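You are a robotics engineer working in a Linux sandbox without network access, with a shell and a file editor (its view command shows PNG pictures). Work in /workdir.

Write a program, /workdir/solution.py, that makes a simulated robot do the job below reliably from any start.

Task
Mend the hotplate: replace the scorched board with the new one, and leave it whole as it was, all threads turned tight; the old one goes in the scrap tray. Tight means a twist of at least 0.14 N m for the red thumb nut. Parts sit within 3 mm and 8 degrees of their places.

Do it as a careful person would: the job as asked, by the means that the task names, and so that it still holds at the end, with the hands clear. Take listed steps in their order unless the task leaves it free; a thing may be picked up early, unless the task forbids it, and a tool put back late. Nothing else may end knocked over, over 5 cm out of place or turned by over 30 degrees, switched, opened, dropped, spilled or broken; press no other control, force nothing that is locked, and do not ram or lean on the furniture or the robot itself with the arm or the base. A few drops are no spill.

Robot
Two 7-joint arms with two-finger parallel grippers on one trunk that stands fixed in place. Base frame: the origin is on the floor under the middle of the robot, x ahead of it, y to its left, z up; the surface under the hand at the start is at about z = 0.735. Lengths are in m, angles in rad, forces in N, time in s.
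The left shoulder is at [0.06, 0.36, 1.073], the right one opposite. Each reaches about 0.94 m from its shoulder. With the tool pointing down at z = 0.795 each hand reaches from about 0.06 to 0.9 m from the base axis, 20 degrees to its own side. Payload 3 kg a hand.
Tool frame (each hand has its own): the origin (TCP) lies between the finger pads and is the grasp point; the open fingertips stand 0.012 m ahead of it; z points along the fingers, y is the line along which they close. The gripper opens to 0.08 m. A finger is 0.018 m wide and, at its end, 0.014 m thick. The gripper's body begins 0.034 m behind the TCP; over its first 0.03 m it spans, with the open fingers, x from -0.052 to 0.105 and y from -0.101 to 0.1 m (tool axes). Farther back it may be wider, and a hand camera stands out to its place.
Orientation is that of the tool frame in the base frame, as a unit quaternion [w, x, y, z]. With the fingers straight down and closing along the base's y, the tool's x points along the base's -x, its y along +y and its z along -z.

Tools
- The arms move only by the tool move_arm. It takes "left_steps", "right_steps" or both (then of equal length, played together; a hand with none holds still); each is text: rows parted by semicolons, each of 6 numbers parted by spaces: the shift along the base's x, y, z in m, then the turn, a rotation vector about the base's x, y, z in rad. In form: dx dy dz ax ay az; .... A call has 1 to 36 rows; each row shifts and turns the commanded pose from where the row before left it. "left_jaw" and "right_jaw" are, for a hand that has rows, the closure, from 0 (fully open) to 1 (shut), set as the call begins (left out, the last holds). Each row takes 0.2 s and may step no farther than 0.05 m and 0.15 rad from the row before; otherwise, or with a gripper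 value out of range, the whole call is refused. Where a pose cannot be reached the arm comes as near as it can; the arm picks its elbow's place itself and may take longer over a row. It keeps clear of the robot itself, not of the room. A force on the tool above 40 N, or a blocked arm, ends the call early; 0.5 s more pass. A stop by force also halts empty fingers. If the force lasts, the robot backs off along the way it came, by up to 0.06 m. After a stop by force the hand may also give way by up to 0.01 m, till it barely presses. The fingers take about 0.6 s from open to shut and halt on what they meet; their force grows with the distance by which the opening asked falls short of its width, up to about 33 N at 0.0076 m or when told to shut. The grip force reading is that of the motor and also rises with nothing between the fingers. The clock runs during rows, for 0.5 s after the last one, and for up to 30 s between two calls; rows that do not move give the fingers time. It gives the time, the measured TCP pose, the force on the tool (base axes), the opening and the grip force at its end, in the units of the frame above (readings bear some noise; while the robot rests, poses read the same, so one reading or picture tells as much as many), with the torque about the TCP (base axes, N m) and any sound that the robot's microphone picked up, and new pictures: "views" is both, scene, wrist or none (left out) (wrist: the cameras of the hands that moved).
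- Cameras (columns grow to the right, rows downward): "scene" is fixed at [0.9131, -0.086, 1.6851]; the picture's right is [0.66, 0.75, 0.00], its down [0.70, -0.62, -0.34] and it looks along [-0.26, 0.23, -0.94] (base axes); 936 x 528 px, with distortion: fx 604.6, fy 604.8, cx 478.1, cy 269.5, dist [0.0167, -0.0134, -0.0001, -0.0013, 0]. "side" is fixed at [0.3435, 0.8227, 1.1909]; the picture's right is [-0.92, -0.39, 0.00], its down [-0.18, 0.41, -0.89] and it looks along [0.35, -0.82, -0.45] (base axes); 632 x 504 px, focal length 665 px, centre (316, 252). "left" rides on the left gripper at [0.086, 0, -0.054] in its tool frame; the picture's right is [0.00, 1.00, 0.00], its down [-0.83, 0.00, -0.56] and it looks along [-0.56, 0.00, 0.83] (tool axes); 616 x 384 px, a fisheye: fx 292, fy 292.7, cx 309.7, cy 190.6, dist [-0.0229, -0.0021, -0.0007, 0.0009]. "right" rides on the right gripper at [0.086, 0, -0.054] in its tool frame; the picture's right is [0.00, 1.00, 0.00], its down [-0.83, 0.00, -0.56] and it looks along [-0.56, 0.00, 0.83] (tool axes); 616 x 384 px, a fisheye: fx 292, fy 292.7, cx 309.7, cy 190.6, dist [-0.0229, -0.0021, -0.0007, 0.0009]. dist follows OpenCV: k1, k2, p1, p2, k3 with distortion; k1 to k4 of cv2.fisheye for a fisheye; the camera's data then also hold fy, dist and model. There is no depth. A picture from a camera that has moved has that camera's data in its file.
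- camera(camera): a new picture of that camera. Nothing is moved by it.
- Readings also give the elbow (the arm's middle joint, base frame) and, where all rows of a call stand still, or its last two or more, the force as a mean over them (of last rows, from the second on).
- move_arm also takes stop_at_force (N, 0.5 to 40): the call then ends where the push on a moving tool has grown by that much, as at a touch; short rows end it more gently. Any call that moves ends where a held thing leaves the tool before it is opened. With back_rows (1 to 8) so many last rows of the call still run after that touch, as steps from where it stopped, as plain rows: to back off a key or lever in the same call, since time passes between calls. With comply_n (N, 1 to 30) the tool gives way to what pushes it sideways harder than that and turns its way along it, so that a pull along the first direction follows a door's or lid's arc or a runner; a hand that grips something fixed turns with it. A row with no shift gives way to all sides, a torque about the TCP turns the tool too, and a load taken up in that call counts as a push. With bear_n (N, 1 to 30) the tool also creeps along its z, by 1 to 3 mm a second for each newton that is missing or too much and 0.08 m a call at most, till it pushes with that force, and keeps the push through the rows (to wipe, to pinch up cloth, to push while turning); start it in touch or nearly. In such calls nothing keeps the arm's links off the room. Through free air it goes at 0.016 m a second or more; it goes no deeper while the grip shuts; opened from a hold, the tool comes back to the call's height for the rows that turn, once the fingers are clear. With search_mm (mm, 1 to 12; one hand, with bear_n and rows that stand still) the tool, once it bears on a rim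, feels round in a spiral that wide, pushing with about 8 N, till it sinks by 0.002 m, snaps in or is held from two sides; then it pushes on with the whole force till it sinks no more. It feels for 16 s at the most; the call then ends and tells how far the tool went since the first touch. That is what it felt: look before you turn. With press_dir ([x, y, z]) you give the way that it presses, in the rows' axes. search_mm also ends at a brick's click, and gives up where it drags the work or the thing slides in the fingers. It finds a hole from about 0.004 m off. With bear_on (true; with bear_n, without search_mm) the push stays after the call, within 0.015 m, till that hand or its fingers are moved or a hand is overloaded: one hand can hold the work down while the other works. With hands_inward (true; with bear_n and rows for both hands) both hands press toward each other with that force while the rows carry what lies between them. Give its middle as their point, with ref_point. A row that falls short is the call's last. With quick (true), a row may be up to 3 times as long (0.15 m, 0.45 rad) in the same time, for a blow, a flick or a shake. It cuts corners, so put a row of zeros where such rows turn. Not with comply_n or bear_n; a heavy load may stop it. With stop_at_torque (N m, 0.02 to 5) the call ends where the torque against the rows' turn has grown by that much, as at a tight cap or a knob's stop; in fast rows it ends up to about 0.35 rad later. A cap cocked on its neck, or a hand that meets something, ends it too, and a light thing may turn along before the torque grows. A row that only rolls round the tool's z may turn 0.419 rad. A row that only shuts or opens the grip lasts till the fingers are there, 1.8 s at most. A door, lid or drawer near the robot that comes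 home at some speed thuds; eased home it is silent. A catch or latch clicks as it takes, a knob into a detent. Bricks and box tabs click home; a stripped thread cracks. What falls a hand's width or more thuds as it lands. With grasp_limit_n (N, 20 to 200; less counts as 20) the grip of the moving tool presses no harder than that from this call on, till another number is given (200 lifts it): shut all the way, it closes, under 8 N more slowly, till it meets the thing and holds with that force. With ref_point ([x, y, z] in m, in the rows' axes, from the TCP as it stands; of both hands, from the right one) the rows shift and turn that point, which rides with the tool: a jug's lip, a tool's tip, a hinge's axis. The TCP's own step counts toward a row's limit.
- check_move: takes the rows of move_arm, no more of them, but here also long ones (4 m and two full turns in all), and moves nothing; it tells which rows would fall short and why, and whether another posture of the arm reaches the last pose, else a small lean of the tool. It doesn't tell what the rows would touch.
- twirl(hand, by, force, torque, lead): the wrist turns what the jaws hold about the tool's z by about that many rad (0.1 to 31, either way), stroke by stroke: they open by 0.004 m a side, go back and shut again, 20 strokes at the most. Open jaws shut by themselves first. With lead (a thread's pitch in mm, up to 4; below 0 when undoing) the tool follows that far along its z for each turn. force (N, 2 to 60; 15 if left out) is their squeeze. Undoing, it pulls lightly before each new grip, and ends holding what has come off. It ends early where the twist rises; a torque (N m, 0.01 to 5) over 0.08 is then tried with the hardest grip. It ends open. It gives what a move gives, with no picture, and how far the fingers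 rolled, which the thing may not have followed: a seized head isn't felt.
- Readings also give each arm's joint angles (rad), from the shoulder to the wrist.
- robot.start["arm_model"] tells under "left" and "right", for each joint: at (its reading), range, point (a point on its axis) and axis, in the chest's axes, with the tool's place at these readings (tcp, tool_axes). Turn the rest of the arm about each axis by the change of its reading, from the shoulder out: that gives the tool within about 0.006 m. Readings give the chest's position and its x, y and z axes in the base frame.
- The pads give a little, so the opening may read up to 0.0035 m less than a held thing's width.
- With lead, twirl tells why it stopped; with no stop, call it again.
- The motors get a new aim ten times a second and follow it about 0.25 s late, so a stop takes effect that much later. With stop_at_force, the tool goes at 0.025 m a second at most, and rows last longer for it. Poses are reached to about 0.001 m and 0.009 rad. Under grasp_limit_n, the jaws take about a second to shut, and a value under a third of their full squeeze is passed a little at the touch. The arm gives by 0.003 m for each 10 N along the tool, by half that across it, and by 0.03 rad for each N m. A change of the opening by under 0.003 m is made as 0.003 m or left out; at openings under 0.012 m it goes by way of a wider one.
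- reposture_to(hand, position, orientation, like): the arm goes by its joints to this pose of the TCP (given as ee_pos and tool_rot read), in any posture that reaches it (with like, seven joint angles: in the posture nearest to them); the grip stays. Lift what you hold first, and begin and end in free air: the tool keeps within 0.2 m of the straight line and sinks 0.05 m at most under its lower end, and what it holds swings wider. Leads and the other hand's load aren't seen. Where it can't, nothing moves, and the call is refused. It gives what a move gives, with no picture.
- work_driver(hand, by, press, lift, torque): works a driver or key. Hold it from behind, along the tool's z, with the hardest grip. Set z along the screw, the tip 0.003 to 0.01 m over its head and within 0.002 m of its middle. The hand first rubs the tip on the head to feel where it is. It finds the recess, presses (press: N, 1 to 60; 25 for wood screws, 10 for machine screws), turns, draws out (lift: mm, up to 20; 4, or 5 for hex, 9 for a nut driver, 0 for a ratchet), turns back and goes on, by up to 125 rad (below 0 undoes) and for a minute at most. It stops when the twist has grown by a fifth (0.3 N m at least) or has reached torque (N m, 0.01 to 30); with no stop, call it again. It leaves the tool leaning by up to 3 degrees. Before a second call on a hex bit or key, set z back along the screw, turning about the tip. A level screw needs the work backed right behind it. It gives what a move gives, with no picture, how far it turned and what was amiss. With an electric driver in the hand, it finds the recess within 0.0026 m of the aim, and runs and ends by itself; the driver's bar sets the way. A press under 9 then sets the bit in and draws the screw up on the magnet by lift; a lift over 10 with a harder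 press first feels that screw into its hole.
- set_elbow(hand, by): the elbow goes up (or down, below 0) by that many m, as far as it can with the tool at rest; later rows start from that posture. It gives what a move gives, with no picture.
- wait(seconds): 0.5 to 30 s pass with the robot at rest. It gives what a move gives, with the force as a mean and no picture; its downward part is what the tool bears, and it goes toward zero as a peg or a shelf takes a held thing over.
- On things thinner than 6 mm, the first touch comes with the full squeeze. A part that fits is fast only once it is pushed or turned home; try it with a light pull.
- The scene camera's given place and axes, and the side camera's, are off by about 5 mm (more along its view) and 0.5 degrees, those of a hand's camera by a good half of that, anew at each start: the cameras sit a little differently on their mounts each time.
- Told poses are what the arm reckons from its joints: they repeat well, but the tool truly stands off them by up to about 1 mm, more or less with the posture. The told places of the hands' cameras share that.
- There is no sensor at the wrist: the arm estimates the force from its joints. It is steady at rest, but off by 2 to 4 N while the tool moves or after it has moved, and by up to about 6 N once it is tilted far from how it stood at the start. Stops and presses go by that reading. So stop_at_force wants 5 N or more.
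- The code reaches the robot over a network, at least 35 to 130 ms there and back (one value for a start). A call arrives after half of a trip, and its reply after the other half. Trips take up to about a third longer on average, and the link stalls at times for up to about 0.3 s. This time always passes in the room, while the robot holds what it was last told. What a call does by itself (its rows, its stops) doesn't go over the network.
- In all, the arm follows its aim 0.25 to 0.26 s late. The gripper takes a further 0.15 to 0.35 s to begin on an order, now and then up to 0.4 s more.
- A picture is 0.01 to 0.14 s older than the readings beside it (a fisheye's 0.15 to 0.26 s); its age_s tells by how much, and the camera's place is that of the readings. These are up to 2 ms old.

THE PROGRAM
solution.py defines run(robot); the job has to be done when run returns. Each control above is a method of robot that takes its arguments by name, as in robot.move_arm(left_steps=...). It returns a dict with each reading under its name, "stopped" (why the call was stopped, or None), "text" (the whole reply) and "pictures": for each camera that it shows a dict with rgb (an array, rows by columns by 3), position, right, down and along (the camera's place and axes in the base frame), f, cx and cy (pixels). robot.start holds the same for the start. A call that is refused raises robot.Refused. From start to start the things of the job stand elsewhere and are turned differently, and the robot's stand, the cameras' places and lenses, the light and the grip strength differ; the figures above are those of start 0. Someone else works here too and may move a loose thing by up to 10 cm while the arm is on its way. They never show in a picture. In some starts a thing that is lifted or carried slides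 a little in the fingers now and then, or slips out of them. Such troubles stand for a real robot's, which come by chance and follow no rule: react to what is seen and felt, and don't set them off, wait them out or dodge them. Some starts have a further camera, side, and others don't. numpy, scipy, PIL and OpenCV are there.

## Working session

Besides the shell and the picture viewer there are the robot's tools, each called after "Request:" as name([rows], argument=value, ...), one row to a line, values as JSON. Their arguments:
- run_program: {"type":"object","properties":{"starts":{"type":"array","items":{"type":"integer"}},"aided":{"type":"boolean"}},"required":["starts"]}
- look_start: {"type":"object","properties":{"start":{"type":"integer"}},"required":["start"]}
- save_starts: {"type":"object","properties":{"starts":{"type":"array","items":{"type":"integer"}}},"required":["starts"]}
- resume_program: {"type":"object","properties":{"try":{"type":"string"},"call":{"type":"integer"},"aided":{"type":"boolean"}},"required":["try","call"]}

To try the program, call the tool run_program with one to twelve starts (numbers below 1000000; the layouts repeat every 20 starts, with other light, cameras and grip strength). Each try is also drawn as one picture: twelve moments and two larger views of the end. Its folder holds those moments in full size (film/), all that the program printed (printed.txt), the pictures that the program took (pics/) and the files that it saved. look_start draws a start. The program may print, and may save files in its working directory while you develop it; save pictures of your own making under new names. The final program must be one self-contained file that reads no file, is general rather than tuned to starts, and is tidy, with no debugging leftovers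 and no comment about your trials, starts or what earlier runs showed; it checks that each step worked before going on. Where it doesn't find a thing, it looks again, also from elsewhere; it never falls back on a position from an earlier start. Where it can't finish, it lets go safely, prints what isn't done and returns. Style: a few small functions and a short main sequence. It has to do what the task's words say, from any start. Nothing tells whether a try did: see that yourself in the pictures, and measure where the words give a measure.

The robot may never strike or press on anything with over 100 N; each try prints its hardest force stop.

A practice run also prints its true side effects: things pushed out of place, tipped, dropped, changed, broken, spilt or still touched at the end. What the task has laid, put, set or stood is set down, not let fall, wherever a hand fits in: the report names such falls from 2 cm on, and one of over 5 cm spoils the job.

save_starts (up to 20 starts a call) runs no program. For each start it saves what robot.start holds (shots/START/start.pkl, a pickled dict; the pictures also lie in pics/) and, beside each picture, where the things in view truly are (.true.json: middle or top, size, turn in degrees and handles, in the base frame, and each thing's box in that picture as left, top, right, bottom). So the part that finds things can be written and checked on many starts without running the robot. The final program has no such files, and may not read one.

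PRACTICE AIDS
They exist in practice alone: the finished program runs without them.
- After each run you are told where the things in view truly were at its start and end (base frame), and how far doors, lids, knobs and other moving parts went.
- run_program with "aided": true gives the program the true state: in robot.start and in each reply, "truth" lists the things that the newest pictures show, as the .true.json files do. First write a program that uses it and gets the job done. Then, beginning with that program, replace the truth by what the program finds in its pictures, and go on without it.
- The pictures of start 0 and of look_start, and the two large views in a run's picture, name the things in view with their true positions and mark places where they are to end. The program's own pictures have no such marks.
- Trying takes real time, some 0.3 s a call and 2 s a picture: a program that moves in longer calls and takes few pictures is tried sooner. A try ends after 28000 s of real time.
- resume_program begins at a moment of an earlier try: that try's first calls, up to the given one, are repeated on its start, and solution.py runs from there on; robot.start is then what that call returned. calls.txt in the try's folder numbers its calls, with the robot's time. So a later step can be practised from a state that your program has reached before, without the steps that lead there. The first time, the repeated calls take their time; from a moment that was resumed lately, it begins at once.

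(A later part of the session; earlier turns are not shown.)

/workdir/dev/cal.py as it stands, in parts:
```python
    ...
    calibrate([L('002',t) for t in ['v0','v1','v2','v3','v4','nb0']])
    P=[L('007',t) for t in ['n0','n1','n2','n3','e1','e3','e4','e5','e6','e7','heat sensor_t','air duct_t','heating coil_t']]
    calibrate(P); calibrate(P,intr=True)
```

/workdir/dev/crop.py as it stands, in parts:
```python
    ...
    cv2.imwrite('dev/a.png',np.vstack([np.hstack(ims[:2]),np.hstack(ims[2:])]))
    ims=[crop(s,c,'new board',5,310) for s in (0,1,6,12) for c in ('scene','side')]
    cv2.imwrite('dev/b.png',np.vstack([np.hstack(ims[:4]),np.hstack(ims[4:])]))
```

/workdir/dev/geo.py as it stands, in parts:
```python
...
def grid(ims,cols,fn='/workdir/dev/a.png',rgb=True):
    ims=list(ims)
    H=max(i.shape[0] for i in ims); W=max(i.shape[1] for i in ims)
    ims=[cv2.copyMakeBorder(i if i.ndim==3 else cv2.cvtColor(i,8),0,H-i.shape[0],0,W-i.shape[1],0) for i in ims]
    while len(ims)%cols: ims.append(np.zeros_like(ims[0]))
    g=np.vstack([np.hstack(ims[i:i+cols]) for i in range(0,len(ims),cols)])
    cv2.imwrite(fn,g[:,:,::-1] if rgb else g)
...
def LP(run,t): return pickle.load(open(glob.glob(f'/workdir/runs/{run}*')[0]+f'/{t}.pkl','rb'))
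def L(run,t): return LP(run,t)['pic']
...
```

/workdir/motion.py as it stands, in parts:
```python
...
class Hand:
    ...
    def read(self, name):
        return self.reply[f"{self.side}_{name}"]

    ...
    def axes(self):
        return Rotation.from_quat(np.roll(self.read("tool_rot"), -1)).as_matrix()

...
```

View /workdir/start0/pics/000_scene.png

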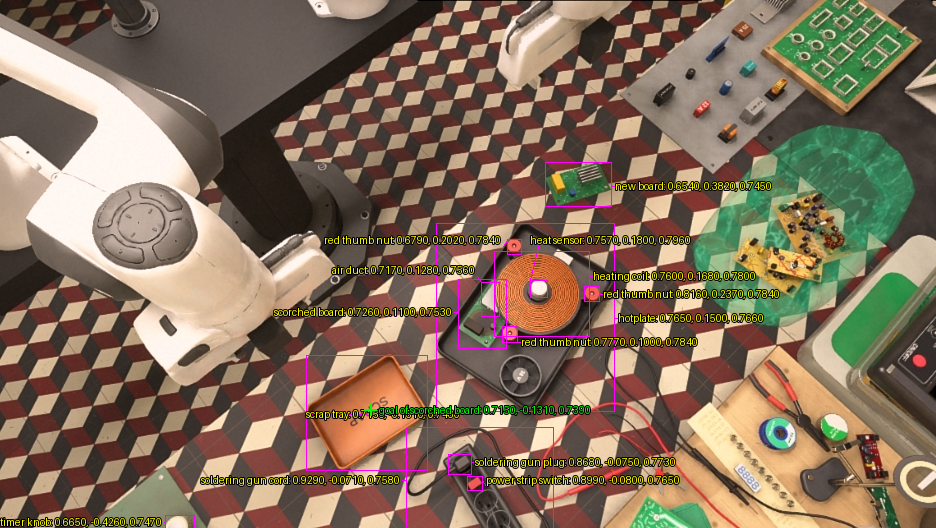

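```bash
cd /workdir && for s in 2 3 4 5 6 13 15; do echo "== $s"; grep -E "held|MOVED|lifted|^set|pop|real" runs/011_start$s/log.txt | cut -c1-150 | sed 's/  */ /g' | awk '{printf "%s | ", $0} END {print ""}' | sed 's/heat sensor/S/g; s/new board/B/g; s/held//g' | cut -c1-1500; done
```

```text
== 2
  s2 S [0. 0. 7.] 3 0 0.0224 |  pull 0.8065 -0.5 pop | lifted 25.6 p [0.6724 0.1973 0.8295] err [-0.5 0.2 -0.4] F [1.0, -0.4, 1.4] op 0.0224 None  |   s3 S [1. 1. 7.] 3 0 0.0224 |   s4 S [1. 1. 7.] 3 0 0.0224 |   s5 S [0. 0. 8.] 3 0 0.0224 | set 30.9 p [0.6048 0.3481 0.7487] err [-0.1 0.8 0. ] F [0.7, -1.2, 1.0] op 0.0224 stopped in row 1 (left hand): the force on the tool changed  |   b02 B [20. -4. 13.] 180 0 0.0232 |   b03 B [20. -4. 12.] 180 0 0.0232 |   b04 B [20. -3. 13.] 179 0 0.0232 |   b05 B [21. -4. 13.] 180 0 0.0232 | set 48.6 p [0.631 0.4186 0.7576] err [0.8 0.2 0. ] F [-0.1, -2.7, -0.4] op 0.0232 stopped in row 1 (left hand): the force on the tool changed  |  MOVED b06 B [0.651, 0.422, 0.777] -1.0 -> [0.65, 0.423, 0.745] -1.0 0 |   b12 B [20. -4. 13.] 180 0 0.0232 |   b13 B [20. -4. 13.] 180 0 0.0232 |   b14 B [20. -4. 13.] 179 0 0.0232 |   b15 B [20. -4. 12.] 180 0 0.0232 | set 65.3 p [0.6299 0.4195 0.7576] err [-0. 0.1 0. ] F [1.2, -1.2, 1.2] op 0.0232 stopped in row 1 (left hand): the force on the tool changed  |  MOVED b16 B [0.65, 0.423, 0.777] -1.0 -> [0.65, 0.423, 0.745] -1.0 0 | real 91.74325919151306 | 
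== 3
  s2 S [0. 0. 7.] 8 0 0.023 |  pull 0.806 -0.1 pop | lifted 23.4 p [0.6501 0.0752 0.8298] err [ 0.1 0.1 -0.1] F [0.4, 0.4, -0.8] op 0.023 None  |   s3 S [ 1. -0. 7.] 8 0 0.023 |   s4 S [1. 0. 7.] 8 0 0.023 |   s5 S [ 0. -0. 6.] 8 3 0.023 | set 28.0 p [0.5854 0.2261 0.7663] err [0.3 0.1 0. ] F [0.9, 0.3, 0.3] op 0.023 stopped in row 1 (left hand): the force on the tool changed  |   b02 B [20. -4. 13.] 180 0 0.0235 |   b03 B [19. -4. 13.] 180 0 0.0235 |   b04 B [20. -4. 13.] 180 0 0.0235 |   b05 B [19. -5. 13.] 180 0 0.0235 | set 46.0 p [0.6521 0.2546 0.758 ] err [ 0.1 -0.1 0. ] F [0.1, 0.0, -0.3] op 0.0235 stopped in row 1 (left hand): the force on the tool changed  |  MOVED b06 B [0.635, 0.245, 0.777] -163.0 -> [0.634, 0.245, 0.745] -163.0 0 |   b12 B [20. -4. 13.] 180 0 0.0235 |   b13 B [20. -4. 12.] 180 0 0.0235 |   b14 B [20. -3. 13.] 180 0 0.0235 |   b15 B [20. -4. 13.] 180 0 0.0235 | set 63.4 p [0.6521 0.2552 0.7577] err [0.1 0.4 0. ] F [0.7, 1.3, -0.9] op 0.0235 stopped in row 1 (left hand): the force on the tool changed  |  MOVED b16 B [0.634, 0.246, 0.778] -163.0 -> [0.634, 0.246, 0.745] -163.0 0 | real 87.85084223747253 | 
== 4
  s2 S [-0. -1. 7.] 1 0 0.0225 |  pull 0.8063 0.8 pop | lifted 27.2 p [0.5839 0.2422 0.8294] err [-0.1 0.2 -0.4] F [1.1, -0.4, -1.7] op 0.0225 None  |   s3 S [-1. 0. 6.] 1 0 0.0225 |   s4 S [-0. 0. 6.] 1 0 0.0225 |   s5 S [-0. -0. 6.] 1 0 0.0225 | set 32.6 p [0.5146 0.3918 0.7501] err [-0.3 -0.2 0. ] F [1.5, -0.5, 1.5] op 0.0225 stopped in row 1 (left hand): the force on the tool changed  |   b02 B [21. -5. 13.] 180 0 0.0231 |   b03 B [21. -4. 13.] 180 0 0.0231 |  MOVED b03 S [0.514, 0.391, 0.743] -89.0 -> [0.513, 0.382, 0.747] -14.0 90 |   b04 B [20. -4. 13.] 179 0 0.0231 |   b05 B [20. -4. 13.] 180 0 0.0231 | set 49.2 p [0.5317 0.4341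 0.758 ] err [ 0.5 -0.3 0. ] F [0.1, -0.3, 1.6] op 0.0231 stopped in row 1 (left hand): the force on the tool changed  |  MOVED b06 B [0.519, 0.451, 0.777] 115.0 -> [0.518, 0.451, 0.745] 115.0 0 |   b12 B [20. -4. 13.] 180 0 0.0231 |   b13 B [20. -4. 13.] 180 0 0.0231 |   b14 B [20. -4. 13.] 179 0 0.0231 |   b15 B [19. -4. 14.] 180 0 0.0231 | set 66.4 p [0.5296 0.4352 0.7579] err [-0.4 0.5 0. ] F [0.9, -0.7, 1.1] op 0.0231 stopped in row 1 (left hand): the force on the tool changed  |  MOVED b16 B [0.518, 0.451, 0.777] 115.0 -> [0.517, 0.451, 0.745] 115.0 0 | real 92.18422198295593 | 
== 5
  s2 S [-0. -0. 7.] 3 0 0.0226 |  pull 0.8061 1.5 pop | lifted 25.9 p [0.6729 0.1962 0.8296] err [-0.1 0.2 -0.3] F [-2.2, -0.5, -0.3] op 0.0226 None  |   s3 S [-0. 0. 7.] 3 0 0.0226 |   s4 S [0. 0. 7.] 3 0 0.0226 |   s5 S [ 0. -0. 7.] 3 0 0.0226 | set 30.8 p [0.6045 0.3463 0.7609] err [0.4 0.2 0. ] F [-1.9, -1.1, -0.3] op 0.0226 stopped in row 1 (left hand): the force on the tool changed  |   b02 B [20. -4. 14.] 179 0 0.0234 |   b03 B [20. -5. 14.] 179 0 0.0234 |  MOVED b03 S [0.605, 0.346, 0.743] -87.0 -> [0.605, 0.346, 0.814] -87.0 0 |   b04 B [19. -5. 13.] 180 0 0.0234 |  MOVED b04 S [0.605, 0.346, 0.814] -87.0 -> [0.568, 0.438, 0.814] -114.0 0 |   b05 B [19. -4. 14.] 179 0 0.0234 |  MOVED b05 S [0.568, 0.438, 0.814] -114.0 -> [0.604, 0.347, 0.775] -87.0 0 | set 50.2 p [0.6668 0.3761 0.7586] err [-0.1 -0.2 0. ] F [-0.8, -1.2, 0.8] op 0.0234 stopped in row 1 (left hand): the force on the tool changed  |  MOVED b06 B [0.647, 0.373, 0.777] -180.0 -> [0.647, 0.372, 0.745] -180.0 0 |  MOVED b06 S [0.604, 0.347, 0.775] -87.0 -> [0.604, 0.346, 0.743] -87.0 0 |   b12 B [20. -4. 13.] 180 0 0.0234 |   b13 B [19. -5. 13.] 180 0 0.0234 |  MOVED b13 S [0.604, 0.346, 0.743] -87.0 -> [0.604, 0.346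, 0.815] -87.0 0 |   b14 B [19. -4. 14.] 181 0 0.0234 |  MOVED b14 S [0.604, 0.346, 0.815] -87.0 -> [0.568, 0.437, 0.815] -114.0 0 |   b15 B [21. -6. 13.] 180 0 0.0234 |  MOVED b15 S [0.568, 0.437, 0.815] -114.0 -> [0.604, 0.344, 0.775] -87.0 0 | set 68.3 p [0.668 0.3752 0.7582] err [ 0.8 -0.6 0
== 6
  s2 S [ 0. -0. 7.] 1 0 0.0225 |  pull 0.8067 1.0 pop | lifted 23.8 p [0.6348 0.1607 0.829 ] err [-0.1 0.5 -0.8] F [0.5, -1.6, -0.7] op 0.0225 None  |   s3 S [0. 0. 7.] 1 0 0.0225 |   s4 S [0. 0. 8.] 1 0 0.0225 |   s5 S [-0. -1. 7.] 1 0 0.0225 | set 29.0 p [0.5661 0.3098 0.7489] err [ 0.1 -0.1 0. ] F [-0.2, -0.1, -0.2] op 0.0225 stopped in row 1 (left hand): the force on the tool changed  |   b02 B [20. -4. 13.] 180 0 0.0232 |   b03 B [20. -4. 13.] 180 0 0.0232 |   b04 B [20. -4. 13.] 180 0 0.0232 |   b05 B [20. -4. 13.] 180 0 0.0232 | set 45.4 p [0.5779 0.4213 0.7576] err [ 0.1 -0.3 0. ] F [0.1, -0.9, -0.5] op 0.0232 stopped in row 1 (left hand): the force on the tool changed  |  MOVED b06 B [0.591, 0.438, 0.777] 42.0 -> [0.59, 0.438, 0.745] 42.0 0 |   b12 B [20. -4. 13.] 180 0 0.0232 |   b13 B [20. -3. 13.] 180 0 0.0232 |   b14 B [20. -3. 13.] 180 0 0.0232 |   b15 B [20. -5. 13.] 180 0 0.0232 | set 60.9 p [0.5777 0.4223 0.7578] err [-0.1 0.5 0. ] F [-0.3, -0.3, 1.7] op 0.0232 stopped in row 1 (left hand): the force on the tool changed  |  MOVED b16 B [0.59, 0.438, 0.777] 42.0 -> [0.59, 0.438, 0.745] 42.0 0 | real 92.17115688323975 | 
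== 13
  s2 S [ 0. -1. 7.] 355 0 0.0225 |  pull 0.8049 0.5 pop | lifted 24.4 p [0.7037 0.0141 0.8302] err [-0.2 0.1 0.2] F [0.2, -0.3, 0.7] op 0.0225 None  |   s3 S [-0. 0. 6.] 355 0 0.0225 |   s4 S [ 0. -0. 7.] 355 0 0.0225 |   s5 S [-0. -0. 7.] 355 0 0.0225 | set 29.8 p [0.6317 0.1636 0.7483] err [-0.2 -0.3 0. ] F [-1.1, -0.1, 1.8] op 0.0225 stopped in row 1 (left hand): the force on the tool changed  |   b02 B [20. -4. 13.] 180 0 0.0232 |   b03 B [20. -4. 13.] 180 0 0.0232 |   b04 B [21. -4. 12.] 179 0 0.0232 |   b05 B [19. -4. 14.] 180 0 0.0232 | set 47.3 p [0.7596 0.2366 0.7582] err [ 0.4 -0.1 0. ] F [-0.8, 0.2, 1.9] op 0.0232 stopped in row 1 (left hand): the force on the tool changed  |  MOVED b06 B [0.766, 0.256, 0.777] 59.0 -> [0.766, 0.256, 0.745] 59.0 0 |   b12 B [20. -4. 13.] 180 0 0.0232 |   b13 B [21. -4. 13.] 180 0 0.0232 |   b14 B [21. -4. 13.] 180 0 0.0232 |   b15 B [21. -5. 13.] 180 0 0.0232 | set 64.4 p [0.7598 0.2368 0.7578] err [0.5 0. 0. ] F [-1.1, 0.3, 0.8] op 0.0232 stopped in row 1 (left hand): the force on the tool changed  |  MOVED b16 B [0.766, 0.257, 0.777] 59.0 -> [0.767, 0.256, 0.745] 59.0 0 | real 91.20723533630371 | 
== 15
  s2 S [0. 0. 7.] 11 0 0.023 |  pull 0.8049 -0.5 pop | lifted 24.3 p [0.7695 0.2114 0.8295] err [-0.4 0.3 -0.4] F [-0.1, 1.3, -0.2] op 0.023 None  |   s3 S [1. 1. 6.] 11 0 0.023 |   s4 S [ 2. -0. 7.] 11 0 0.023 |   s5 S [1. 1. 6.] 11 0 0.023 | set 29.4 p [0.705 0.3624 0.7484] err [-0. 0.3 0. ] F [-0.1, 1.0, 0.5] op 0.023 stopped in row 1 (left hand): the force on the tool changed  |   b02 B [20. -4. 13.] 180 0 0.0232 |   b03 B [21. -4. 13.] 180 0 0.0232 |   b04 B [20. -4. 13.] 180 0 0.0232 |   b05 B [21. -4. 14.] 180 0 0.0232 | set 45.9 p [0.8017 0.4319 0.7577] err [ 0.6 -0. 0. ] F [0.2, -0.7, 0.8] op 0.0232 stopped in row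 1 (left hand): the force on the tool changed  |  MOVED b06 B [0.821, 0.439, 0.777] 9.0 -> [0.82, 0.439, 0.745] 9.0 0 |   b12 B [20. -5. 13.] 180 0 0.0232 |   b13 B [20. -4. 12.] 180 0 0.0232 |   b14 B [20. -5. 12.] 180 0 0.0232 |   b15 B [20. -4. 13.] 180 0 0.0232 | set 61.3 p [0.801 0.432 0.758] err [0.1 0.1 0. ] F [1.6, 3.0, 0.5] op 0.0232 stopped in row 1 (left hand): the force on the tool changed  |  MOVED b16 B [0.82, 0.439, 0.777] 9.0 -> [0.82, 0.439, 0.745] 9.0 0 | real 86.28642773628235 | 
```

```bash
cd /workdir
cat > /tmp/v.py <<'E'
import sys; sys.path.insert(0,'/workdir/dev')
from geo import *
R=['011_start2','011_start3','011_start4','011_start5','011_start6','011_start13','011_start15','010_start16']
grid([cv2.resize(L(r,t)['rgb'],None,fx=0.6,fy=0.6,interpolation=cv2.INTER_AREA) for i in range(0,8,4) for t in ('s0','cal0') for r in R[i:i+4]],4)
E
python3 /tmp/v.py
```

```text
(no output)
```

View /workdir/dev/a.png

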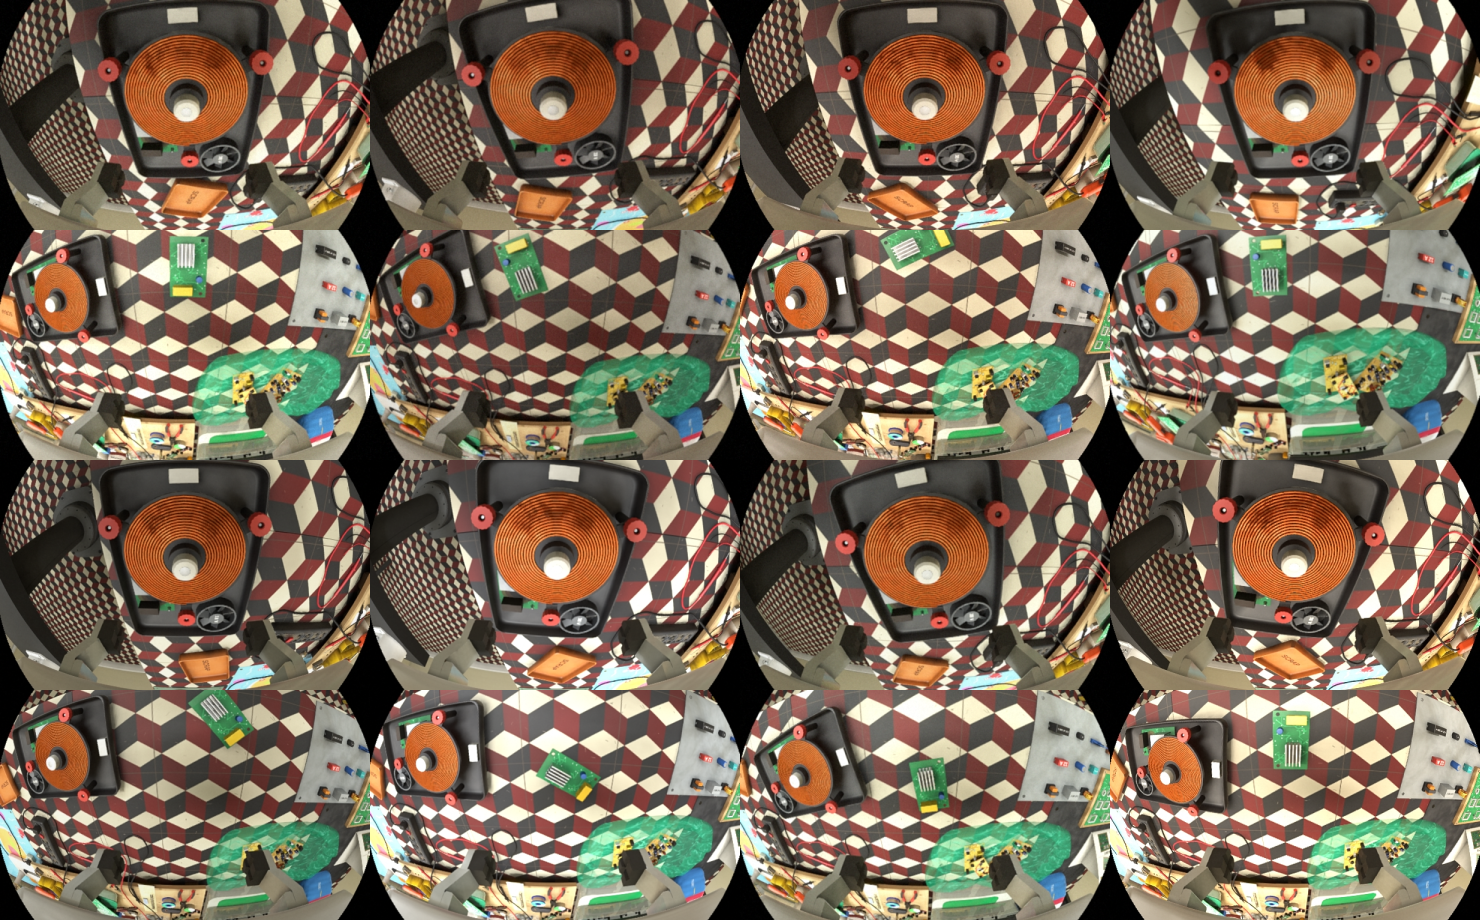

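```bash
mkdir -p /workdir/src && cd /workdir && cat > src/a_base.py <<'E'
import itertools
import time

import cv2
import numpy as np
from scipy import ndimage
from scipy.optimize import least_squares
from scipy.spatial.transform import Rotation

TABLE = 0.735
SHOULDER = {"left": np.array([0.06, 0.36]), "right": np.array([0.06, -0.36])}


def rot(vector):
    return Rotation.from_rotvec(vector).as_matrix()


def about_z(yaw):
    return rot([0.0, 0.0, yaw])


def wrap(angle, period=2 * np.pi):
    return (angle + period / 2) % period - period / 2


def lattice(centre, half, cell, z):
    """Points of a level grid, indexed [x, y]."""
    xs, ys = (np.arange(-h, h, cell) + c for c, h in zip(centre, np.broadcast_to(half, 2)))
    return np.stack(np.broadcast_arrays(xs[:, None], ys[None, :], z), -1)


class View:
    """A picture of a fisheye hand camera; `mount` corrects the camera's told place."""

    def __init__(self, picture, mount):
        self.picture, self.rgb = picture, picture["rgb"]
        told = Rotation.from_matrix(np.array([picture[k] for k in ("right", "down", "along")]).T).as_matrix()
        self.origin, self.axes = picture["position"] + told @ mount[:3], told @ rot(mount[3:])
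        self.focal = np.array([picture["f"], picture["fy"]])
        self.centre = np.array([picture["cx"], picture["cy"]])

    def bend(self, angle):
        return np.polyval([*self.picture["dist"][3::-1], 1.0], angle**2)

    def pixels(self, points):
        local = (points - self.origin) @ self.axes
        radius = np.hypot(local[..., 0], local[..., 1]) + 1e-12
        angle = np.arctan2(radius, local[..., 2])
        return local[..., :2] * (angle * self.bend(angle) / radius)[..., None] * self.focal + self.centre

    def on_plane(self, pixels, z):
        flat = (pixels - self.centre) / self.focal
        angle = radius = np.linalg.norm(flat, axis=-1, keepdims=True) + 1e-12
        for _ in range(5):
            angle = radius / self.bend(angle)
        ray = np.concatenate([flat / radius * np.sin(angle), np.cos(angle)], -1) @ self.axes.T
        return self.origin + ray * (z - self.origin[2]) / ray[..., 2:]

    def sample(self, image, points):
        return cv2.remap(image, self.pixels(points).astype(np.float32), None, cv2.INTER_LINEAR)

    def sees(self, points, slant=2.2):
        """Which points lie in the picture, clear of the fingers and not too aslant."""
        column, row = np.moveaxis(self.pixels(points), -1, 0)
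        ray = points - self.origin
        steep = np.linalg.norm(ray, axis=-1) < -slant * ray[..., 2]
        return steep & (row > 6) & (row < 262) & (np.hypot(column - 308, row - 192) < 290)
E
cat > src/b_cal.py <<'E'


def table_matches(views, centre, cell=0.0008):
    """Pixels of the same spots of the table's pattern in each pair of views."""
    points = lattice(centre, 0.22, cell, TABLE)
    flats = []
    for view in views:
        grey = np.log(view.sample(view.rgb.mean(2, dtype=np.float32), points) + 20)
        grey = cv2.GaussianBlur(grey, (0, 0), 1.2) - cv2.blur(grey, (71, 71))
        flats.append((np.clip(128 + 110 * grey, 0, 255).astype(np.uint8), view.sees(points)))
    for i, j in itertools.combinations(range(len(views)), 2):
        (first, seen), (second, also) = flats[i], flats[j]
        shared = cv2.erode((seen & also).astype(np.uint8), np.ones((19, 19)))
        here = cv2.goodFeaturesToTrack(first, 200, 0.03, 8, mask=shared, blockSize=7)
        if here is None:
            continue
        there, found, error = cv2.calcOpticalFlowPyrLK(first, second, here, None, winSize=(19, 19), maxLevel=2)
        good = (found[:, 0] > 0) & (error[:, 0] < 14)
        spots = (points[0, 0] + np.c_[each[good, 0, ::-1] * cell, np.zeros(good.sum())] for each in (here, there))
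        yield [(k, views[k].pixels(spot)) for k, spot in zip((i, j), spots)]


def calibrate(pictures, centre):
    """The camera's true place on its mount: the one with which all pictures agree on the table."""
    def gaps(mount):
        views = [View(picture, mount) for picture in pictures]
        ends = [[views[k].on_plane(pixels, TABLE)[:, :2] for k, pixels in pair] for pair in matches]
        return np.concatenate([a - b for a, b in ends]).ravel()

    mount = np.zeros(6)
    for scales in ((0.003, 0.0006), (0.0002,)):
        matches = list(table_matches([View(picture, mount) for picture in pictures], centre))
        for scale in scales:
            mount = least_squares(gaps, mount, loss="cauchy", f_scale=scale, x_scale=0.001, gtol=1e-12).x
    return mount, np.sum(np.abs(gaps(mount)) < 0.0004) // 2, np.median(np.abs(gaps(mount)))
E
cat > dev/load.py <<'E'
import glob,sys,pickle,numpy as np,cv2,time
sys.path.insert(0,'/workdir/dev')
for _f in sorted(glob.glob('/workdir/src/*.py')): exec(compile(open(_f).read(),_f,'exec'))
from geo import L,LP,grid,start,things
RUNS=['011_start2','011_start3','011_start4','011_start5','011_start6','011_start13','011_start15','010_start16']
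def tr(d,name):
    t=d['truth']; t=t['things'] if isinstance(t,dict) else t
    return [x for x in t if x['name']==name]
E
cat > /tmp/t.py <<'E'
import sys; sys.path.insert(0,'/workdir/dev')
from load import *
M={}
for r in RUNS:
    D=[LP(r,f'cal{i}') for i in range(5)]; P=[d['pic'] for d in D]; c=D[1]['p'][:2]
    t=time.time(); m,n,med=calibrate(P,c); t=time.time()-t
    m2,n2,med2=calibrate([P[i] for i in (0,1,2,4)],c)
    print(r,np.round(m*1e3,2),n,'%.3f'%(med*1e3),'%.1fs'%t,'| nopitch diff',np.round((m2-m)*1e3,2),n2); M[r]=m
M['1']=np.array([1.4,2.2,3.55,-0.5,2.6,-2.5])*1e-3
pickle.dump(M,open('/workdir/dev/mounts.pkl','wb'))
E
python3 /tmp/t.py
```

```text
011_start2 [ 2.940e+00  1.090e+00 -1.000e-02  9.090e+00 -1.264e+01  7.100e+00] 251 0.604 0.9s | nopitch diff [-0.27  0.43 -0.3   1.14  0.44  2.46] 157
011_start3 [ 2.68  0.25  2.58 -4.71  3.44  3.87] 318 0.374 0.7s | nopitch diff [-0.03 -0.13  0.01 -0.5   0.43 -0.85] 202
011_start4 [ 0.16  0.61 -3.05 -5.48 10.83 -5.76] 357 0.330 0.7s | nopitch diff [-0.24 -0.38  0.53 -0.8   2.07 -3.93] 234
011_start5 [ 0.76 -0.18 -2.27  4.65 -2.45  4.53] 267 0.510 0.8s | nopitch diff [-0.06  0.79  0.21  3.77 -1.63  5.85] 165
011_start6 [ 1.77  1.21 -2.87  4.54  0.92 -5.38] 268 0.528 0.8s | nopitch diff [ 0.2   0.35  0.36  1.71 -3.31  6.8 ] 167
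011_start13 [ 0.39  1.61  1.93  3.96 -4.44  3.78] 345 0.417 0.7s | nopitch diff [ 0.14  0.31  0.2   1.36 -2.78  5.03] 247
011_start15 [-0.55 -1.3   1.37  4.79 -1.58  2.22] 248 0.658 0.8s | nopitch diff [ 0.36  0.55  0.42  3.03 -5.36 11.44] 174
010_start16 [ 1.26  2.09  0.5  -1.63  1.07 -2.82] 361 0.372 0.7s | nopitch diff [ 0.04  0.2  -0.42  0.13 -0.42  0.88] 246
```

```bash
cd /workdir && cat > /tmp/t.py <<'E'
import sys; sys.path.insert(0,'/workdir/dev')
from load import *
M=pickle.load(open('/workdir/dev/mounts.pkl','rb'))
ims=[]
for r in ['011_start15','011_start2']:
    D=[LP(r,f'cal{i}') for i in range(5)]; P=[d['pic'] for d in D]; c=D[1]['p'][:2]
    V=[View(p,M[r]) for p in P]
    for pair in table_matches(V,c):
        (i,a),(j,b)=pair
        A=V[i].on_plane(a,TABLE); B=V[j].on_plane(b,TABLE); d=(B-A)[:,:2]*1e3
        print(r,i,j,len(a),np.round(np.median(d,0),2),np.round(np.median(np.abs(d-np.median(d,0)),0),2))
        if r=='011_start15':
            pts=lattice(c,0.22,0.0012,TABLE); im=((V[i].sample(V[i].rgb,pts)/2+V[j].sample(V[j].rgb,pts)/2)*(V[i].sees(pts)&V[j].sees(pts))[...,None]*0.7).astype(np.uint8).copy()
            for q,e in zip(A,d):
                u=((q-pts[0,0])[:2]/0.0012)[::-1]; cv2.line(im,tuple(u.astype(int)),tuple((u+np.clip(e[::-1],-3,3)*12).astype(int)),(0,255,255),1); cv2.circle(im,tuple(u.astype(int)),2,(255,255,0),-1)
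            cv2.putText(im,f'{i} {j}',(3,14),0,0.5,(255,255,0),1); ims.append(im)
grid(ims[:8],4)
E
python3 /tmp/t.py
```

```text
011_start15 0 1 80 [-0.25 -0.1 ] [0.3 0.5]
011_start15 0 2 85 [ 1.05 -0.33] [0.79 0.37]
011_start15 0 3 55 [-0.23 -0.29] [0.28 0.28]
011_start15 0 4 82 [0.   0.33] [0.24 0.52]
011_start15 1 2 50 [ 1.21 -0.13] [0.76 0.71]
011_start15 1 3 69 [ 0.33 -0.02] [0.86 1.13]
011_start15 1 4 89 [ 2.58 -4.14] [0.61 0.59]
011_start15 2 3 28 [-0.48 -0.09] [0.26 0.24]
011_start15 2 4 67 [-1.38  0.04] [1.01 0.85]
011_start15 3 4 48 [0.17 0.26] [0.28 0.54]
011_start2 0 1 82 [-0.36 -0.22] [0.37 0.54]
011_start2 0 2 89 [ 0.08 -0.51] [0.46 0.41]
011_start2 0 3 79 [-0.21 -0.68] [0.28 0.41]
011_start2 0 4 90 [-0.63 -0.07] [0.6  0.94]
011_start2 1 2 46 [0.29 0.3 ] [0.44 0.32]
011_start2 1 3 59 [ 0.33 -0.13] [0.43 0.71]
011_start2 1 4 102 [ 0.46 -1.55] [1.55 2.17]
011_start2 2 3 44 [-0.34  0.29] [0.34 0.16]
011_start2 2 4 60 [-0.96  0.19] [0.74 0.67]
011_start2 3 4 66 [-0.31 -0.1 ] [0.43 0.57]
```

View /workdir/dev/a.png

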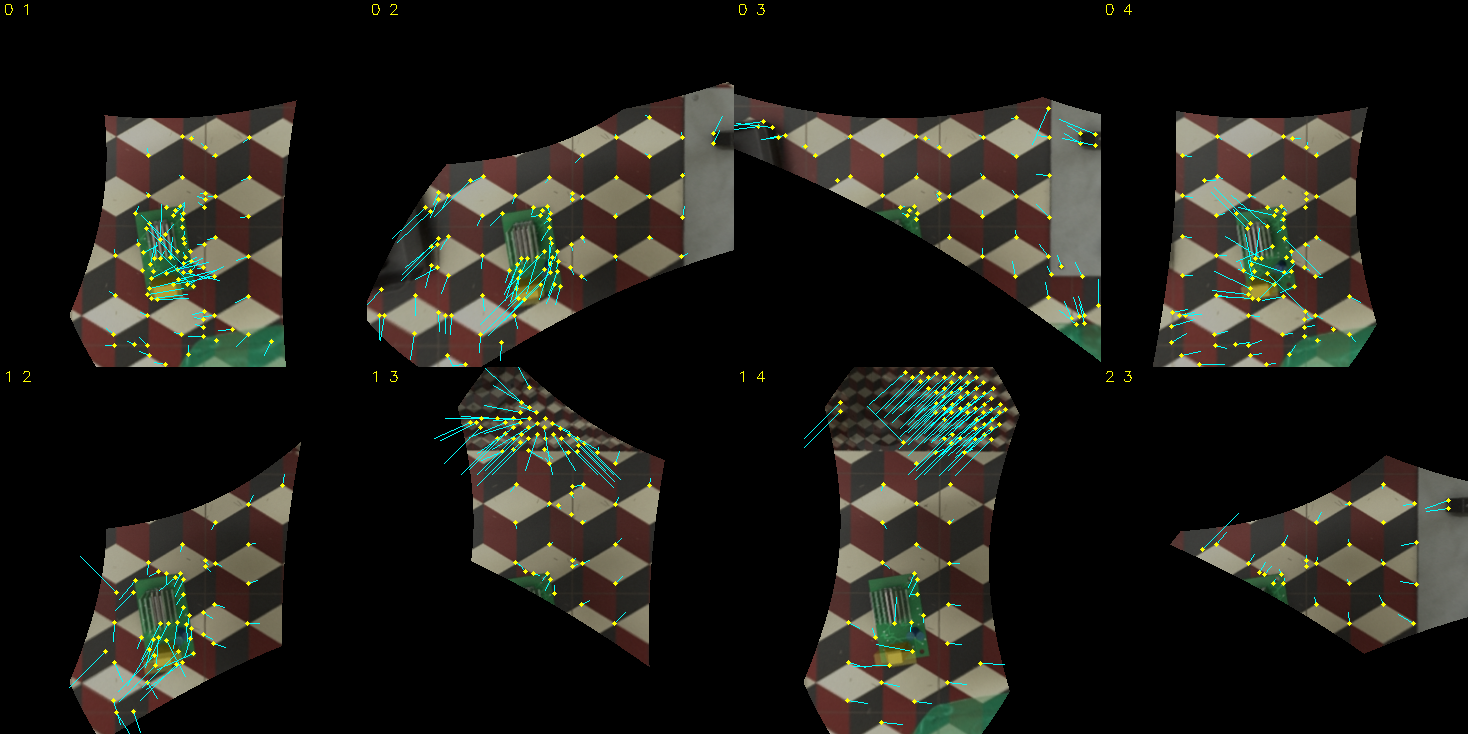

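```bash
cd /workdir && sed -i 's/cv2.goodFeaturesToTrack(first, 200, 0.03, 8, mask=shared, blockSize=7)/cv2.goodFeaturesToTrack(first, 200, 0.08, 20, mask=shared, blockSize=9)/; s/error\[:, 0\] < 14/error[:, 0] < 10/' src/b_cal.py && cat > /tmp/t.py <<'E'
import sys; sys.path.insert(0,'/workdir/dev')
from load import *
np.set_printoptions(suppress=True,linewidth=200)
M={}
for r in RUNS:
    D=[LP(r,f'cal{i}') for i in range(5)]; P=[d['pic'] for d in D]; c=D[1]['p'][:2]
    m,n,med=calibrate(P,c)
    m2,n2,med2=calibrate([P[i] for i in (0,1,2,4)],c)
    print(r,np.round(m*1e3,2),n,'%.3f'%(med*1e3),'| nopitch diff',np.round((m2-m)*1e3,2),n2); M[r]=m
    matches=list(table_matches([View(p,m) for p in P],c))
    def res(x):
        V=[View(p,x[:6]) for p in P]
        for k,v in enumerate(V):
            e=x[6+6*k:12+6*k]; R=rot(e[3:]); v.origin=D[k]['p']+R@(v.origin-D[k]['p'])+e[:3]; v.axes=R@v.axes
        ends=[[V[k].on_plane(px,TABLE)[:,:2] for k,px in pair] for pair in matches]
        return np.r_[np.concatenate([a-b for a,b in ends]).ravel(),x[6:]*np.tile([.3,.3,.3,.08,.08,.08],5)]
    s=least_squares(res,np.r_[m,np.zeros(30)],loss='cauchy',f_scale=0.0002,x_scale=0.001,gtol=1e-12)
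    print('   free',np.round((s.x[:6]-m)*1e3,2),'%.3f'%(np.median(np.abs(s.fun[:-30]))*1e3))
    if r in RUNS[5:7]: print(np.round(s.x[6:].reshape(5,6)*1e3,2))
M['1']=np.array([1.4,2.2,3.55,-0.5,2.6,-2.5])*1e-3
pickle.dump(M,open('/workdir/dev/mounts.pkl','wb'))
print({k:v for k,v in P[0].items() if k!='rgb'})
E
python3 /tmp/t.py
```

```text
011_start2 [  3.     0.97  -0.16   7.7  -12.79   6.04] 154 0.408 | nopitch diff [-0.09  0.31 -0.18  1.06 -0.05  2.03] 87
   free [ -3.17 -39.88 201.6   -4.3    4.78 -16.24] 0.000
011_start3 [ 2.56  0.26  2.57 -4.84  3.87  3.89] 213 0.270 | nopitch diff [-0.04 -0.27  0.   -1.07  1.12 -2.17] 130
   free [ -2.31 -39.41 198.98  -3.22  14.12 -11.94] 0.000
011_start4 [ 0.25  0.8  -3.2  -4.76 10.33 -4.68] 225 0.231 | nopitch diff [-0.29 -0.44  0.51 -1.11  2.17 -3.41] 147
   free [-0.1  -0.61  1.71 -0.75  1.78 -4.28] 0.088
011_start5 [ 0.84 -0.36 -2.43  3.51 -2.71  3.7 ] 166 0.313 | nopitch diff [ 0.1   0.43  0.17  2.16 -2.02  4.7 ] 99
   free [ -0.84 -38.1  204.33  49.42   7.65  23.69] 0.000
011_start6 [ 1.98  1.29 -3.05  4.61  0.22 -5.56] 176 0.344 | nopitch diff [-0.11  0.28  0.57  1.63 -2.03  6.19] 117
   free [ -2.48 -40.16 205.29  -2.64 -12.8    5.8 ] 0.000
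011_start13 [ 0.39  1.76  1.96  4.47 -4.55  3.9 ] 200 0.293 | nopitch diff [ 0.06  0.24  0.22  1.04 -2.17  4.39] 140
   free [ -0.59 -41.09 199.94   5.38  11.56 -15.64] 0.000
[[-14.55  24.92 -89.41   0.03   0.06  -0.  ]
 [  0.02   0.01   0.17   0.02  -0.05   0.  ]
 [-25.8  -62.21  20.69  -0.01   0.03  -0.  ]
 [ 45.62 -29.1  -19.67  -0.03  -0.03   0.01]
 [  0.01  -0.01  -0.17  -0.03  -0.02  -0.  ]]
011_start15 [-1.03 -1.37  1.37  3.83  1.04  0.68] 148 0.431 | nopitch diff [ 0.73  0.7   0.01  3.33 -6.69 10.99] 103
   free [  0.44 -37.92 200.66  -2.33  -1.93  -7.  ] 0.000
[[-14.94  25.71 -89.14   0.03   0.06  -0.  ]
 [  0.02   0.01   0.43   0.01  -0.05   0.  ]
 [-26.25 -62.55  20.34  -0.01   0.03  -0.  ]
 [ 45.21 -28.84 -19.51  -0.04  -0.03   0.01]
 [  0.01  -0.01  -0.43  -0.04  -0.02  -0.  ]]
010_start16 [ 1.26  2.05  0.49 -1.89  1.14 -2.96] 218 0.235 | nopitch diff [ 0.    0.21 -0.35  0.3  -0.17  0.64] 151
   free [ -1.64 -40.72 201.71  -2.71   2.38 -17.33] 0.000
{'position': array([0.6732, 0.3555, 1.0134]), 'right': array([-0.0002,  1.    ,  0.002 ]), 'down': array([ 0.827 , -0.001 ,  0.5622]), 'along': array([ 0.5622,  0.0018, -0.827 ]), 'f': 292.0, 'cx': 309.7, 'cy': 190.6, 'fy': 292.7, 'dist': array([-0.0229, -0.0021, -0.0007,  0.0009]), 'model': 'fisheye', 'age_s': 0.197}
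```

```bash
cd /workdir && cat > /tmp/t.py <<'E'
import sys; sys.path.insert(0,'/workdir/dev')
from load import *
np.set_printoptions(suppress=True,linewidth=200)
M=pickle.load(open('/workdir/dev/mounts.pkl','rb'))
for r in RUNS:
    D=[LP(r,f'cal{i}') for i in range(5)]; P=[d['pic'] for d in D]; c=D[1]['p'][:2]; m=M[r]
    matches=list(table_matches([View(p,m) for p in P],c))
    def res(x):
        V=[View(p,x[:6]) for p in P]
        for k,v in enumerate(V):
            e=x[6+6*k:12+6*k]; R=rot(e[3:]); v.origin=D[k]['p']+R@(v.origin-D[k]['p'])+e[:3]; v.axes=R@v.axes
        out=[(V[i].pixels(V[j].on_plane(b,TABLE))-a).ravel() for (i,a),(j,b) in matches]
        return np.r_[np.concatenate(out),x[6:]*np.tile([.3,.3,.3,.1,.1,.1],5)*1e3*0.5]
    s=least_squares(res,np.r_[m,np.zeros(30)],loss='soft_l1',f_scale=0.2,x_scale=0.001)
    print(r,'free',np.round((s.x[:6]-m)*1e3,2),'%.3f px'%(np.median(np.abs(s.fun[:-30]))),'fixed %.3f px'%np.median(np.abs(res(np.r_[m,np.zeros(30)])[:-30])))
    if r in RUNS[4:8]: print(np.round(s.x[6:].reshape(5,6)*1e3,2))
E
python3 /tmp/t.py
```

```text
011_start2 free [-1.62 -1.7  -0.64 -7.79  9.94 -7.86] 0.135 px fixed 0.382 px
011_start3 free [-0.54  0.53  0.53  2.47  4.   -3.53] 0.130 px fixed 0.244 px
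011_start4 free [-0.18 -0.2  -0.22 -1.14  3.28 -5.86] 0.105 px fixed 0.225 px
011_start5 free [-1.68  0.12 -1.18 -0.8   8.84 -3.28] 0.137 px fixed 0.315 px
011_start6 free [ -1.54  -1.01  -0.4   -6.95  15.41 -16.15] 0.200 px fixed 0.323 px
[[ -0.11  -1.92  -0.42   8.55  -4.06   1.42]
 [ -0.45   0.45  -2.73   5.05 -25.02  -0.04]
 [ -0.25   0.89   0.34   2.85  -0.75  -1.5 ]
 [  0.29  -1.21   0.31   4.5    4.92   2.74]
 [  0.55   1.05   0.9   10.52   2.2   -2.87]]
011_start13 free [-1.03  0.2  -0.06 -0.02  8.33 -8.88] 0.153 px fixed 0.301 px
[[-0.04 -0.72 -0.26  4.51 -2.7   0.77]
 [ 0.13  0.14 -0.4   2.88 -4.86  0.7 ]
 [-0.51  0.72  0.19  1.33 -0.13 -1.54]
 [ 0.19 -0.35  0.05  2.12  1.52  0.24]
 [ 0.2   0.2   0.29  5.89  2.16 -0.58]]
011_start15 free [ -1.17  -0.33  -0.52  -2.8   10.08 -11.58] 0.177 px fixed 0.413 px
[[-0.06 -0.83 -0.4   5.46 -3.29  0.58]
 [ 0.01  0.33 -0.32  3.48 -9.09  2.61]
 [-0.6   0.99 -0.21  2.02 -1.54 -3.82]
 [ 0.17 -1.11  0.33  6.44  4.43  1.64]
 [ 0.45  0.47  0.41  5.59  1.88 -2.2 ]]
010_start16 free [ -1.24  -1.53   0.5   -6.61  13.42 -12.43] 0.222 px fixed 0.231 px
[[  0.35  -1.31  -0.66   8.28  -1.82  -0.96]
 [ -0.38  -0.13  -1.7   10.47 -19.69   3.82]
 [ -0.06   0.93   1.16   1.53  -0.25  -0.22]
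 [  0.03  -0.26  -0.07   2.27   2.39   0.13]
 [  0.06   0.62   0.94  12.46   1.94  -2.2 ]]
```

```bash
cd /workdir && sed -i "s/loss='soft_l1',f_scale=0.2,x_scale=0.001)/loss='arctan',f_scale=0.7,x_scale=0.001)/; s/\*1e3\*0.5\]/*1e3*0.3]/" /tmp/t.py && python3 /tmp/t.py
```

```text
011_start2 free [-1.11 -1.63 -0.68 -6.72  5.62 -1.32] 0.116 px fixed 0.382 px
011_start3 free [-0.4   0.7   0.35  2.61  4.21 -5.42] 0.121 px fixed 0.244 px
011_start4 free [ 0.15 -0.09 -0.27 -0.37  0.17 -0.94] 0.096 px fixed 0.225 px
011_start5 free [-1.42  0.05 -1.22 -0.76  7.07 -1.48] 0.131 px fixed 0.315 px
011_start6 free [-1.07 -0.79 -0.02 -3.03  5.96 -4.7 ] 0.101 px fixed 0.323 px
[[-0.27 -0.61 -0.29  3.02 -1.4   0.68]
 [ 0.18  0.25 -0.26  0.82 -2.81  2.36]
 [-0.4   0.65 -0.02  1.23 -0.65 -2.2 ]
 [ 0.18 -0.45  0.15  1.54  1.09  0.41]
 [ 0.32  0.16  0.29  1.85  1.74 -1.49]]
011_start13 free [-0.97  0.34 -0.4   0.14  7.21 -7.84] 0.128 px fixed 0.301 px
[[-0.3  -0.57 -0.07  3.04 -4.24  0.59]
 [ 0.17  0.11 -0.23  0.41 -4.46  1.06]
 [-0.43  0.64  0.05  0.85 -1.3  -1.5 ]
 [ 0.47 -0.38  0.01  1.95  2.05  0.42]
 [ 0.1   0.21  0.04  3.74 -0.67 -0.79]]
011_start15 free [ -1.19  -0.14  -0.32  -0.83   9.84 -11.13] 0.152 px fixed 0.413 px
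[[ 0.21 -0.76 -0.48  5.5  -1.79  0.85]
 [ 0.09  0.27 -0.17  5.62 -5.15  3.08]
 [-0.84  0.99 -0.19  2.32 -1.19 -3.99]
 [ 0.13 -0.98  0.39  5.34  5.02  1.45]
 [ 0.41  0.48  0.26  2.89  3.98 -2.09]]
010_start16 free [-0.79  0.15 -0.87 -0.26  3.82 -0.56] 0.121 px fixed 0.231 px
[[ 0.04 -0.72 -0.16  2.5  -1.35 -0.98]
 [ 0.    0.19 -0.13 -0.25 -1.56  1.88]
 [-0.39  0.39  0.37  0.64 -2.15 -0.3 ]
 [ 0.13 -0.09 -0.17  2.07  2.31  0.19]
 [ 0.22  0.23  0.02  0.47  1.26 -1.01]]
```

```bash
cd /workdir && cat > /tmp/t.py <<'E'
import sys; sys.path.insert(0,'/workdir/dev')
from load import *
np.set_printoptions(suppress=True,linewidth=200)
M=pickle.load(open('/workdir/dev/mounts.pkl','rb'))
for r in RUNS[2:]:
    D=[LP(r,f'cal{i}') for i in range(5)]; P=[d['pic'] for d in D]; c=D[1]['p'][:2]; m=M[r]
    matches=list(table_matches([View(p,m) for p in P],c))
    def res(y,sel):
        x=np.zeros(17); x[sel]=y
        V=[View(dict(p,f=p['f']+x[9]*1e3,fy=p['fy']+x[9]*1e3+x[10]*1e3,cx=p['cx']+x[11]*1e3,cy=p['cy']+x[12]*1e3,dist=p['dist']+[x[13]*10,0,0,0]),m+x[:6]) for p in P]
        R=rot([x[7],x[8],0]); C=np.r_[c,TABLE]
        for k,v in enumerate(V):
            Q=rot([x[14],x[15],0]); v.origin=D[k]['p']+Q@(v.origin-D[k]['p']); v.axes=Q@v.axes
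            v.origin=C+R@(v.origin-C); v.axes=R@v.axes
        return np.concatenate([(V[i].pixels(V[j].on_plane(b,TABLE+x[6]))-a).ravel() for (i,a),(j,b) in matches])
    print(r)
    for name,sel in [('z',[6]),('tilt',[7,8]),('toolTilt',[14,15]),('both',[7,8,14,15]),('f',[9]),('intr',[9,10,11,12,13]),('all',list(range(6,16)))]:
        sel=list(range(6))+sel
        s=least_squares(res,np.zeros(len(sel)),args=(sel,),loss='cauchy',f_scale=0.3,x_scale=0.001)
        print('  %-8s %.3f'%(name,np.median(np.abs(s.fun))),np.round(s.x[:6]*1e3,1),np.round(s.x[6:]*1e3,1))
E
python3 /tmp/t.py
```

```text
011_start4
  z        0.195 [-0.2  0.5 -0.4 -0.1  0.9 -0.6] [1.2]
  tilt     0.222 [ 0.  -0.   0.1 -0.1 -0.1 -0.3] [-1.3 -1.3]
  toolTilt 0.221 [-0.  -0.1  0.1 -0.5 -0.   0. ] [0.3 0.8]
  both     0.214 [ 0.2 -0.4  0.2 -1.5 -1.2 -0.3] [-3.  -3.8  1.7  3. ]
  f        0.231 [-0.  -0.1  0.3 -0.3  0.  -0. ] [-0.3]
  intr     0.205 [ 0.1 -0.3  0.6  5.4 -0.5 -0.4] [-0.3 -0.5 -0.  -1.9 -0.1]
  all      0.131 [-0.  -0.4 -2.8 -3.  -0.  -2. ] [  2.2  -6.  -12.2   3.5   0.5  -0.   -0.6  -0.7   5.   11.8]
011_start5
  z        0.309 [-0.3  0.2 -0.3 -0.1  1.3 -0.2] [0.5]
  tilt     0.300 [-0.2  0.  -0.1  0.1  0.9  0.1] [ 3.  -0.7]
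  toolTilt 0.304 [-1.  -0.2 -0.2 -1.2  4.2  1.1] [-3.3 -0.2]
  both     0.271 [-1.  -0.8 -0.1 -3.8  4.3  1.6] [ 0.7 -5.1 -4.   3.4]
  f        0.310 [-0.2 -0.2  0.4 -0.7  0.9  0. ] [-0.6]
  intr     0.261 [-0.1  0.1  0.6 -5.1  8.8  1. ] [-0.8 -0.6  2.4  1.5  0.2]
  all      0.242 [-0.6  1.5  1.4  1.1 14.1  2.9] [-0.1 -0.4  7.5 -2.  -1.3  3.3  1.4  0.6 -3.1 -9.5]
011_start6
  z        0.297 [-0.   0.5 -0.6  0.1  0.1  0.4] [1.2]
  tilt     0.311 [ 0.1 -0.2 -0.  -0.6 -0.8  1.3] [ 0.9 -3.4]
  toolTilt 0.307 [-0.1  0.  -0.2  0.3  0.1  1.6] [-2.2 -2. ]
  both     0.303 [-0.1 -0.3 -0.2 -1.  -0.1  2. ] [ 2.6 -3.9 -2.7  0.3]
  f        0.322 [-0.   0.  -0.6  0.  -0.2  1.1] [0.6]
  intr     0.265 [0.2 0.2 0.3 4.1 8.4 2.4] [-0.3 -0.8  2.8 -1.   0.2]
  all      0.182 [-0.2  2.4  1.6  0.3  7.9  3.7] [  1.    3.8   4.4  -2.9  -1.4   2.4   2.4   0.7  -3.2 -13.6]
011_start13
  z        0.227 [-0.2  0.7 -1.  -0.4  1.2 -1.6] [1.7]
  tilt     0.277 [-0.  -0.1 -0.2 -0.7  0.4 -0.9] [ 0.9 -2.6]
  toolTilt 0.257 [-0.2  0.2 -0.3  0.7  1.1 -0.9] [-0.9 -3.1]
  both     0.253 [-0.4  0.5 -0.4  1.7  2.  -0.9] [ 3.3  2.1 -2.  -5.3]
  f        0.290 [ 0.   0.  -0.7 -0.3  0.3 -0.6] [0.4]
  intr     0.252 [ 0.1 -0.1 -0.1  3.6 10.5  0. ] [-0.1 -0.3  3.1 -1.2  0. ]
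  all      0.150 [-0.3  1.8 -1.   1.5  9.5 -2.1] [ 1.8 -0.2  2.4 -0.1 -0.4  2.3  0.7  0.1  0.8 -7.4]
011_start15
  z        0.386 [ 0.3 -0.1 -0.3 -0.6 -1.2  0.9] [0.1]
  tilt     0.353 [ 0.4  0.  -0.2 -0.1 -1.9  0.5] [ 2.2 -6.5]
  toolTilt 0.361 [ 0.4  0.6 -0.5  2.1 -1.6  0.1] [ 0.3 -5.1]
  both     0.350 [ 0.4  0.5 -0.5  1.7 -1.9  0.4] [ 5.7 -1.1 -0.2 -5. ]
  f        0.378 [ 0.3 -0.2  0.2 -0.9 -1.6  1. ] [-0.5]
  intr     0.343 [ 0.5 -0.1  0.6 10.3  7.7  1.5] [-0.8 -0.5  2.9 -3.2  0.1]
  all      0.249 [0.5 3.  4.3 6.6 7.3 3.2] [ -1.5   5.4  17.7  -5.3  -2.5   2.9   2.5   1.2  -1.8 -27.4]
010_start16
  z        0.228 [ 0.  -0.3  0.2 -0.6 -0.1 -0. ] [-0.5]
  tilt     0.199 [ 0.  -0.1 -0.  -0.5 -0.1  0.2] [-1.2 -3.3]
  toolTilt 0.174 [-0.3  0.1 -0.3  0.6  1.1  0.4] [-2.5 -3.1]
  both     0.171 [-0.3  0.1 -0.2  0.4  1.   0.6] [ 1.3 -1.3 -2.7 -2.5]
  f        0.201 [-0.2  0.1 -1.7  0.3  0.9 -0.4] [1.9]
  intr     0.186 [-0.2 -0.2 -1.4  4.2  1.8 -0.6] [ 1.9 -0.2  0.2 -1.5 -0.3]
  all      0.159 [-0.3 -0.5 -1.2  1.6  2.   0.4] [-0.2  2.  -3.1  1.6  0.1  0.2 -0.9 -0.3 -1.9  0.8]
```

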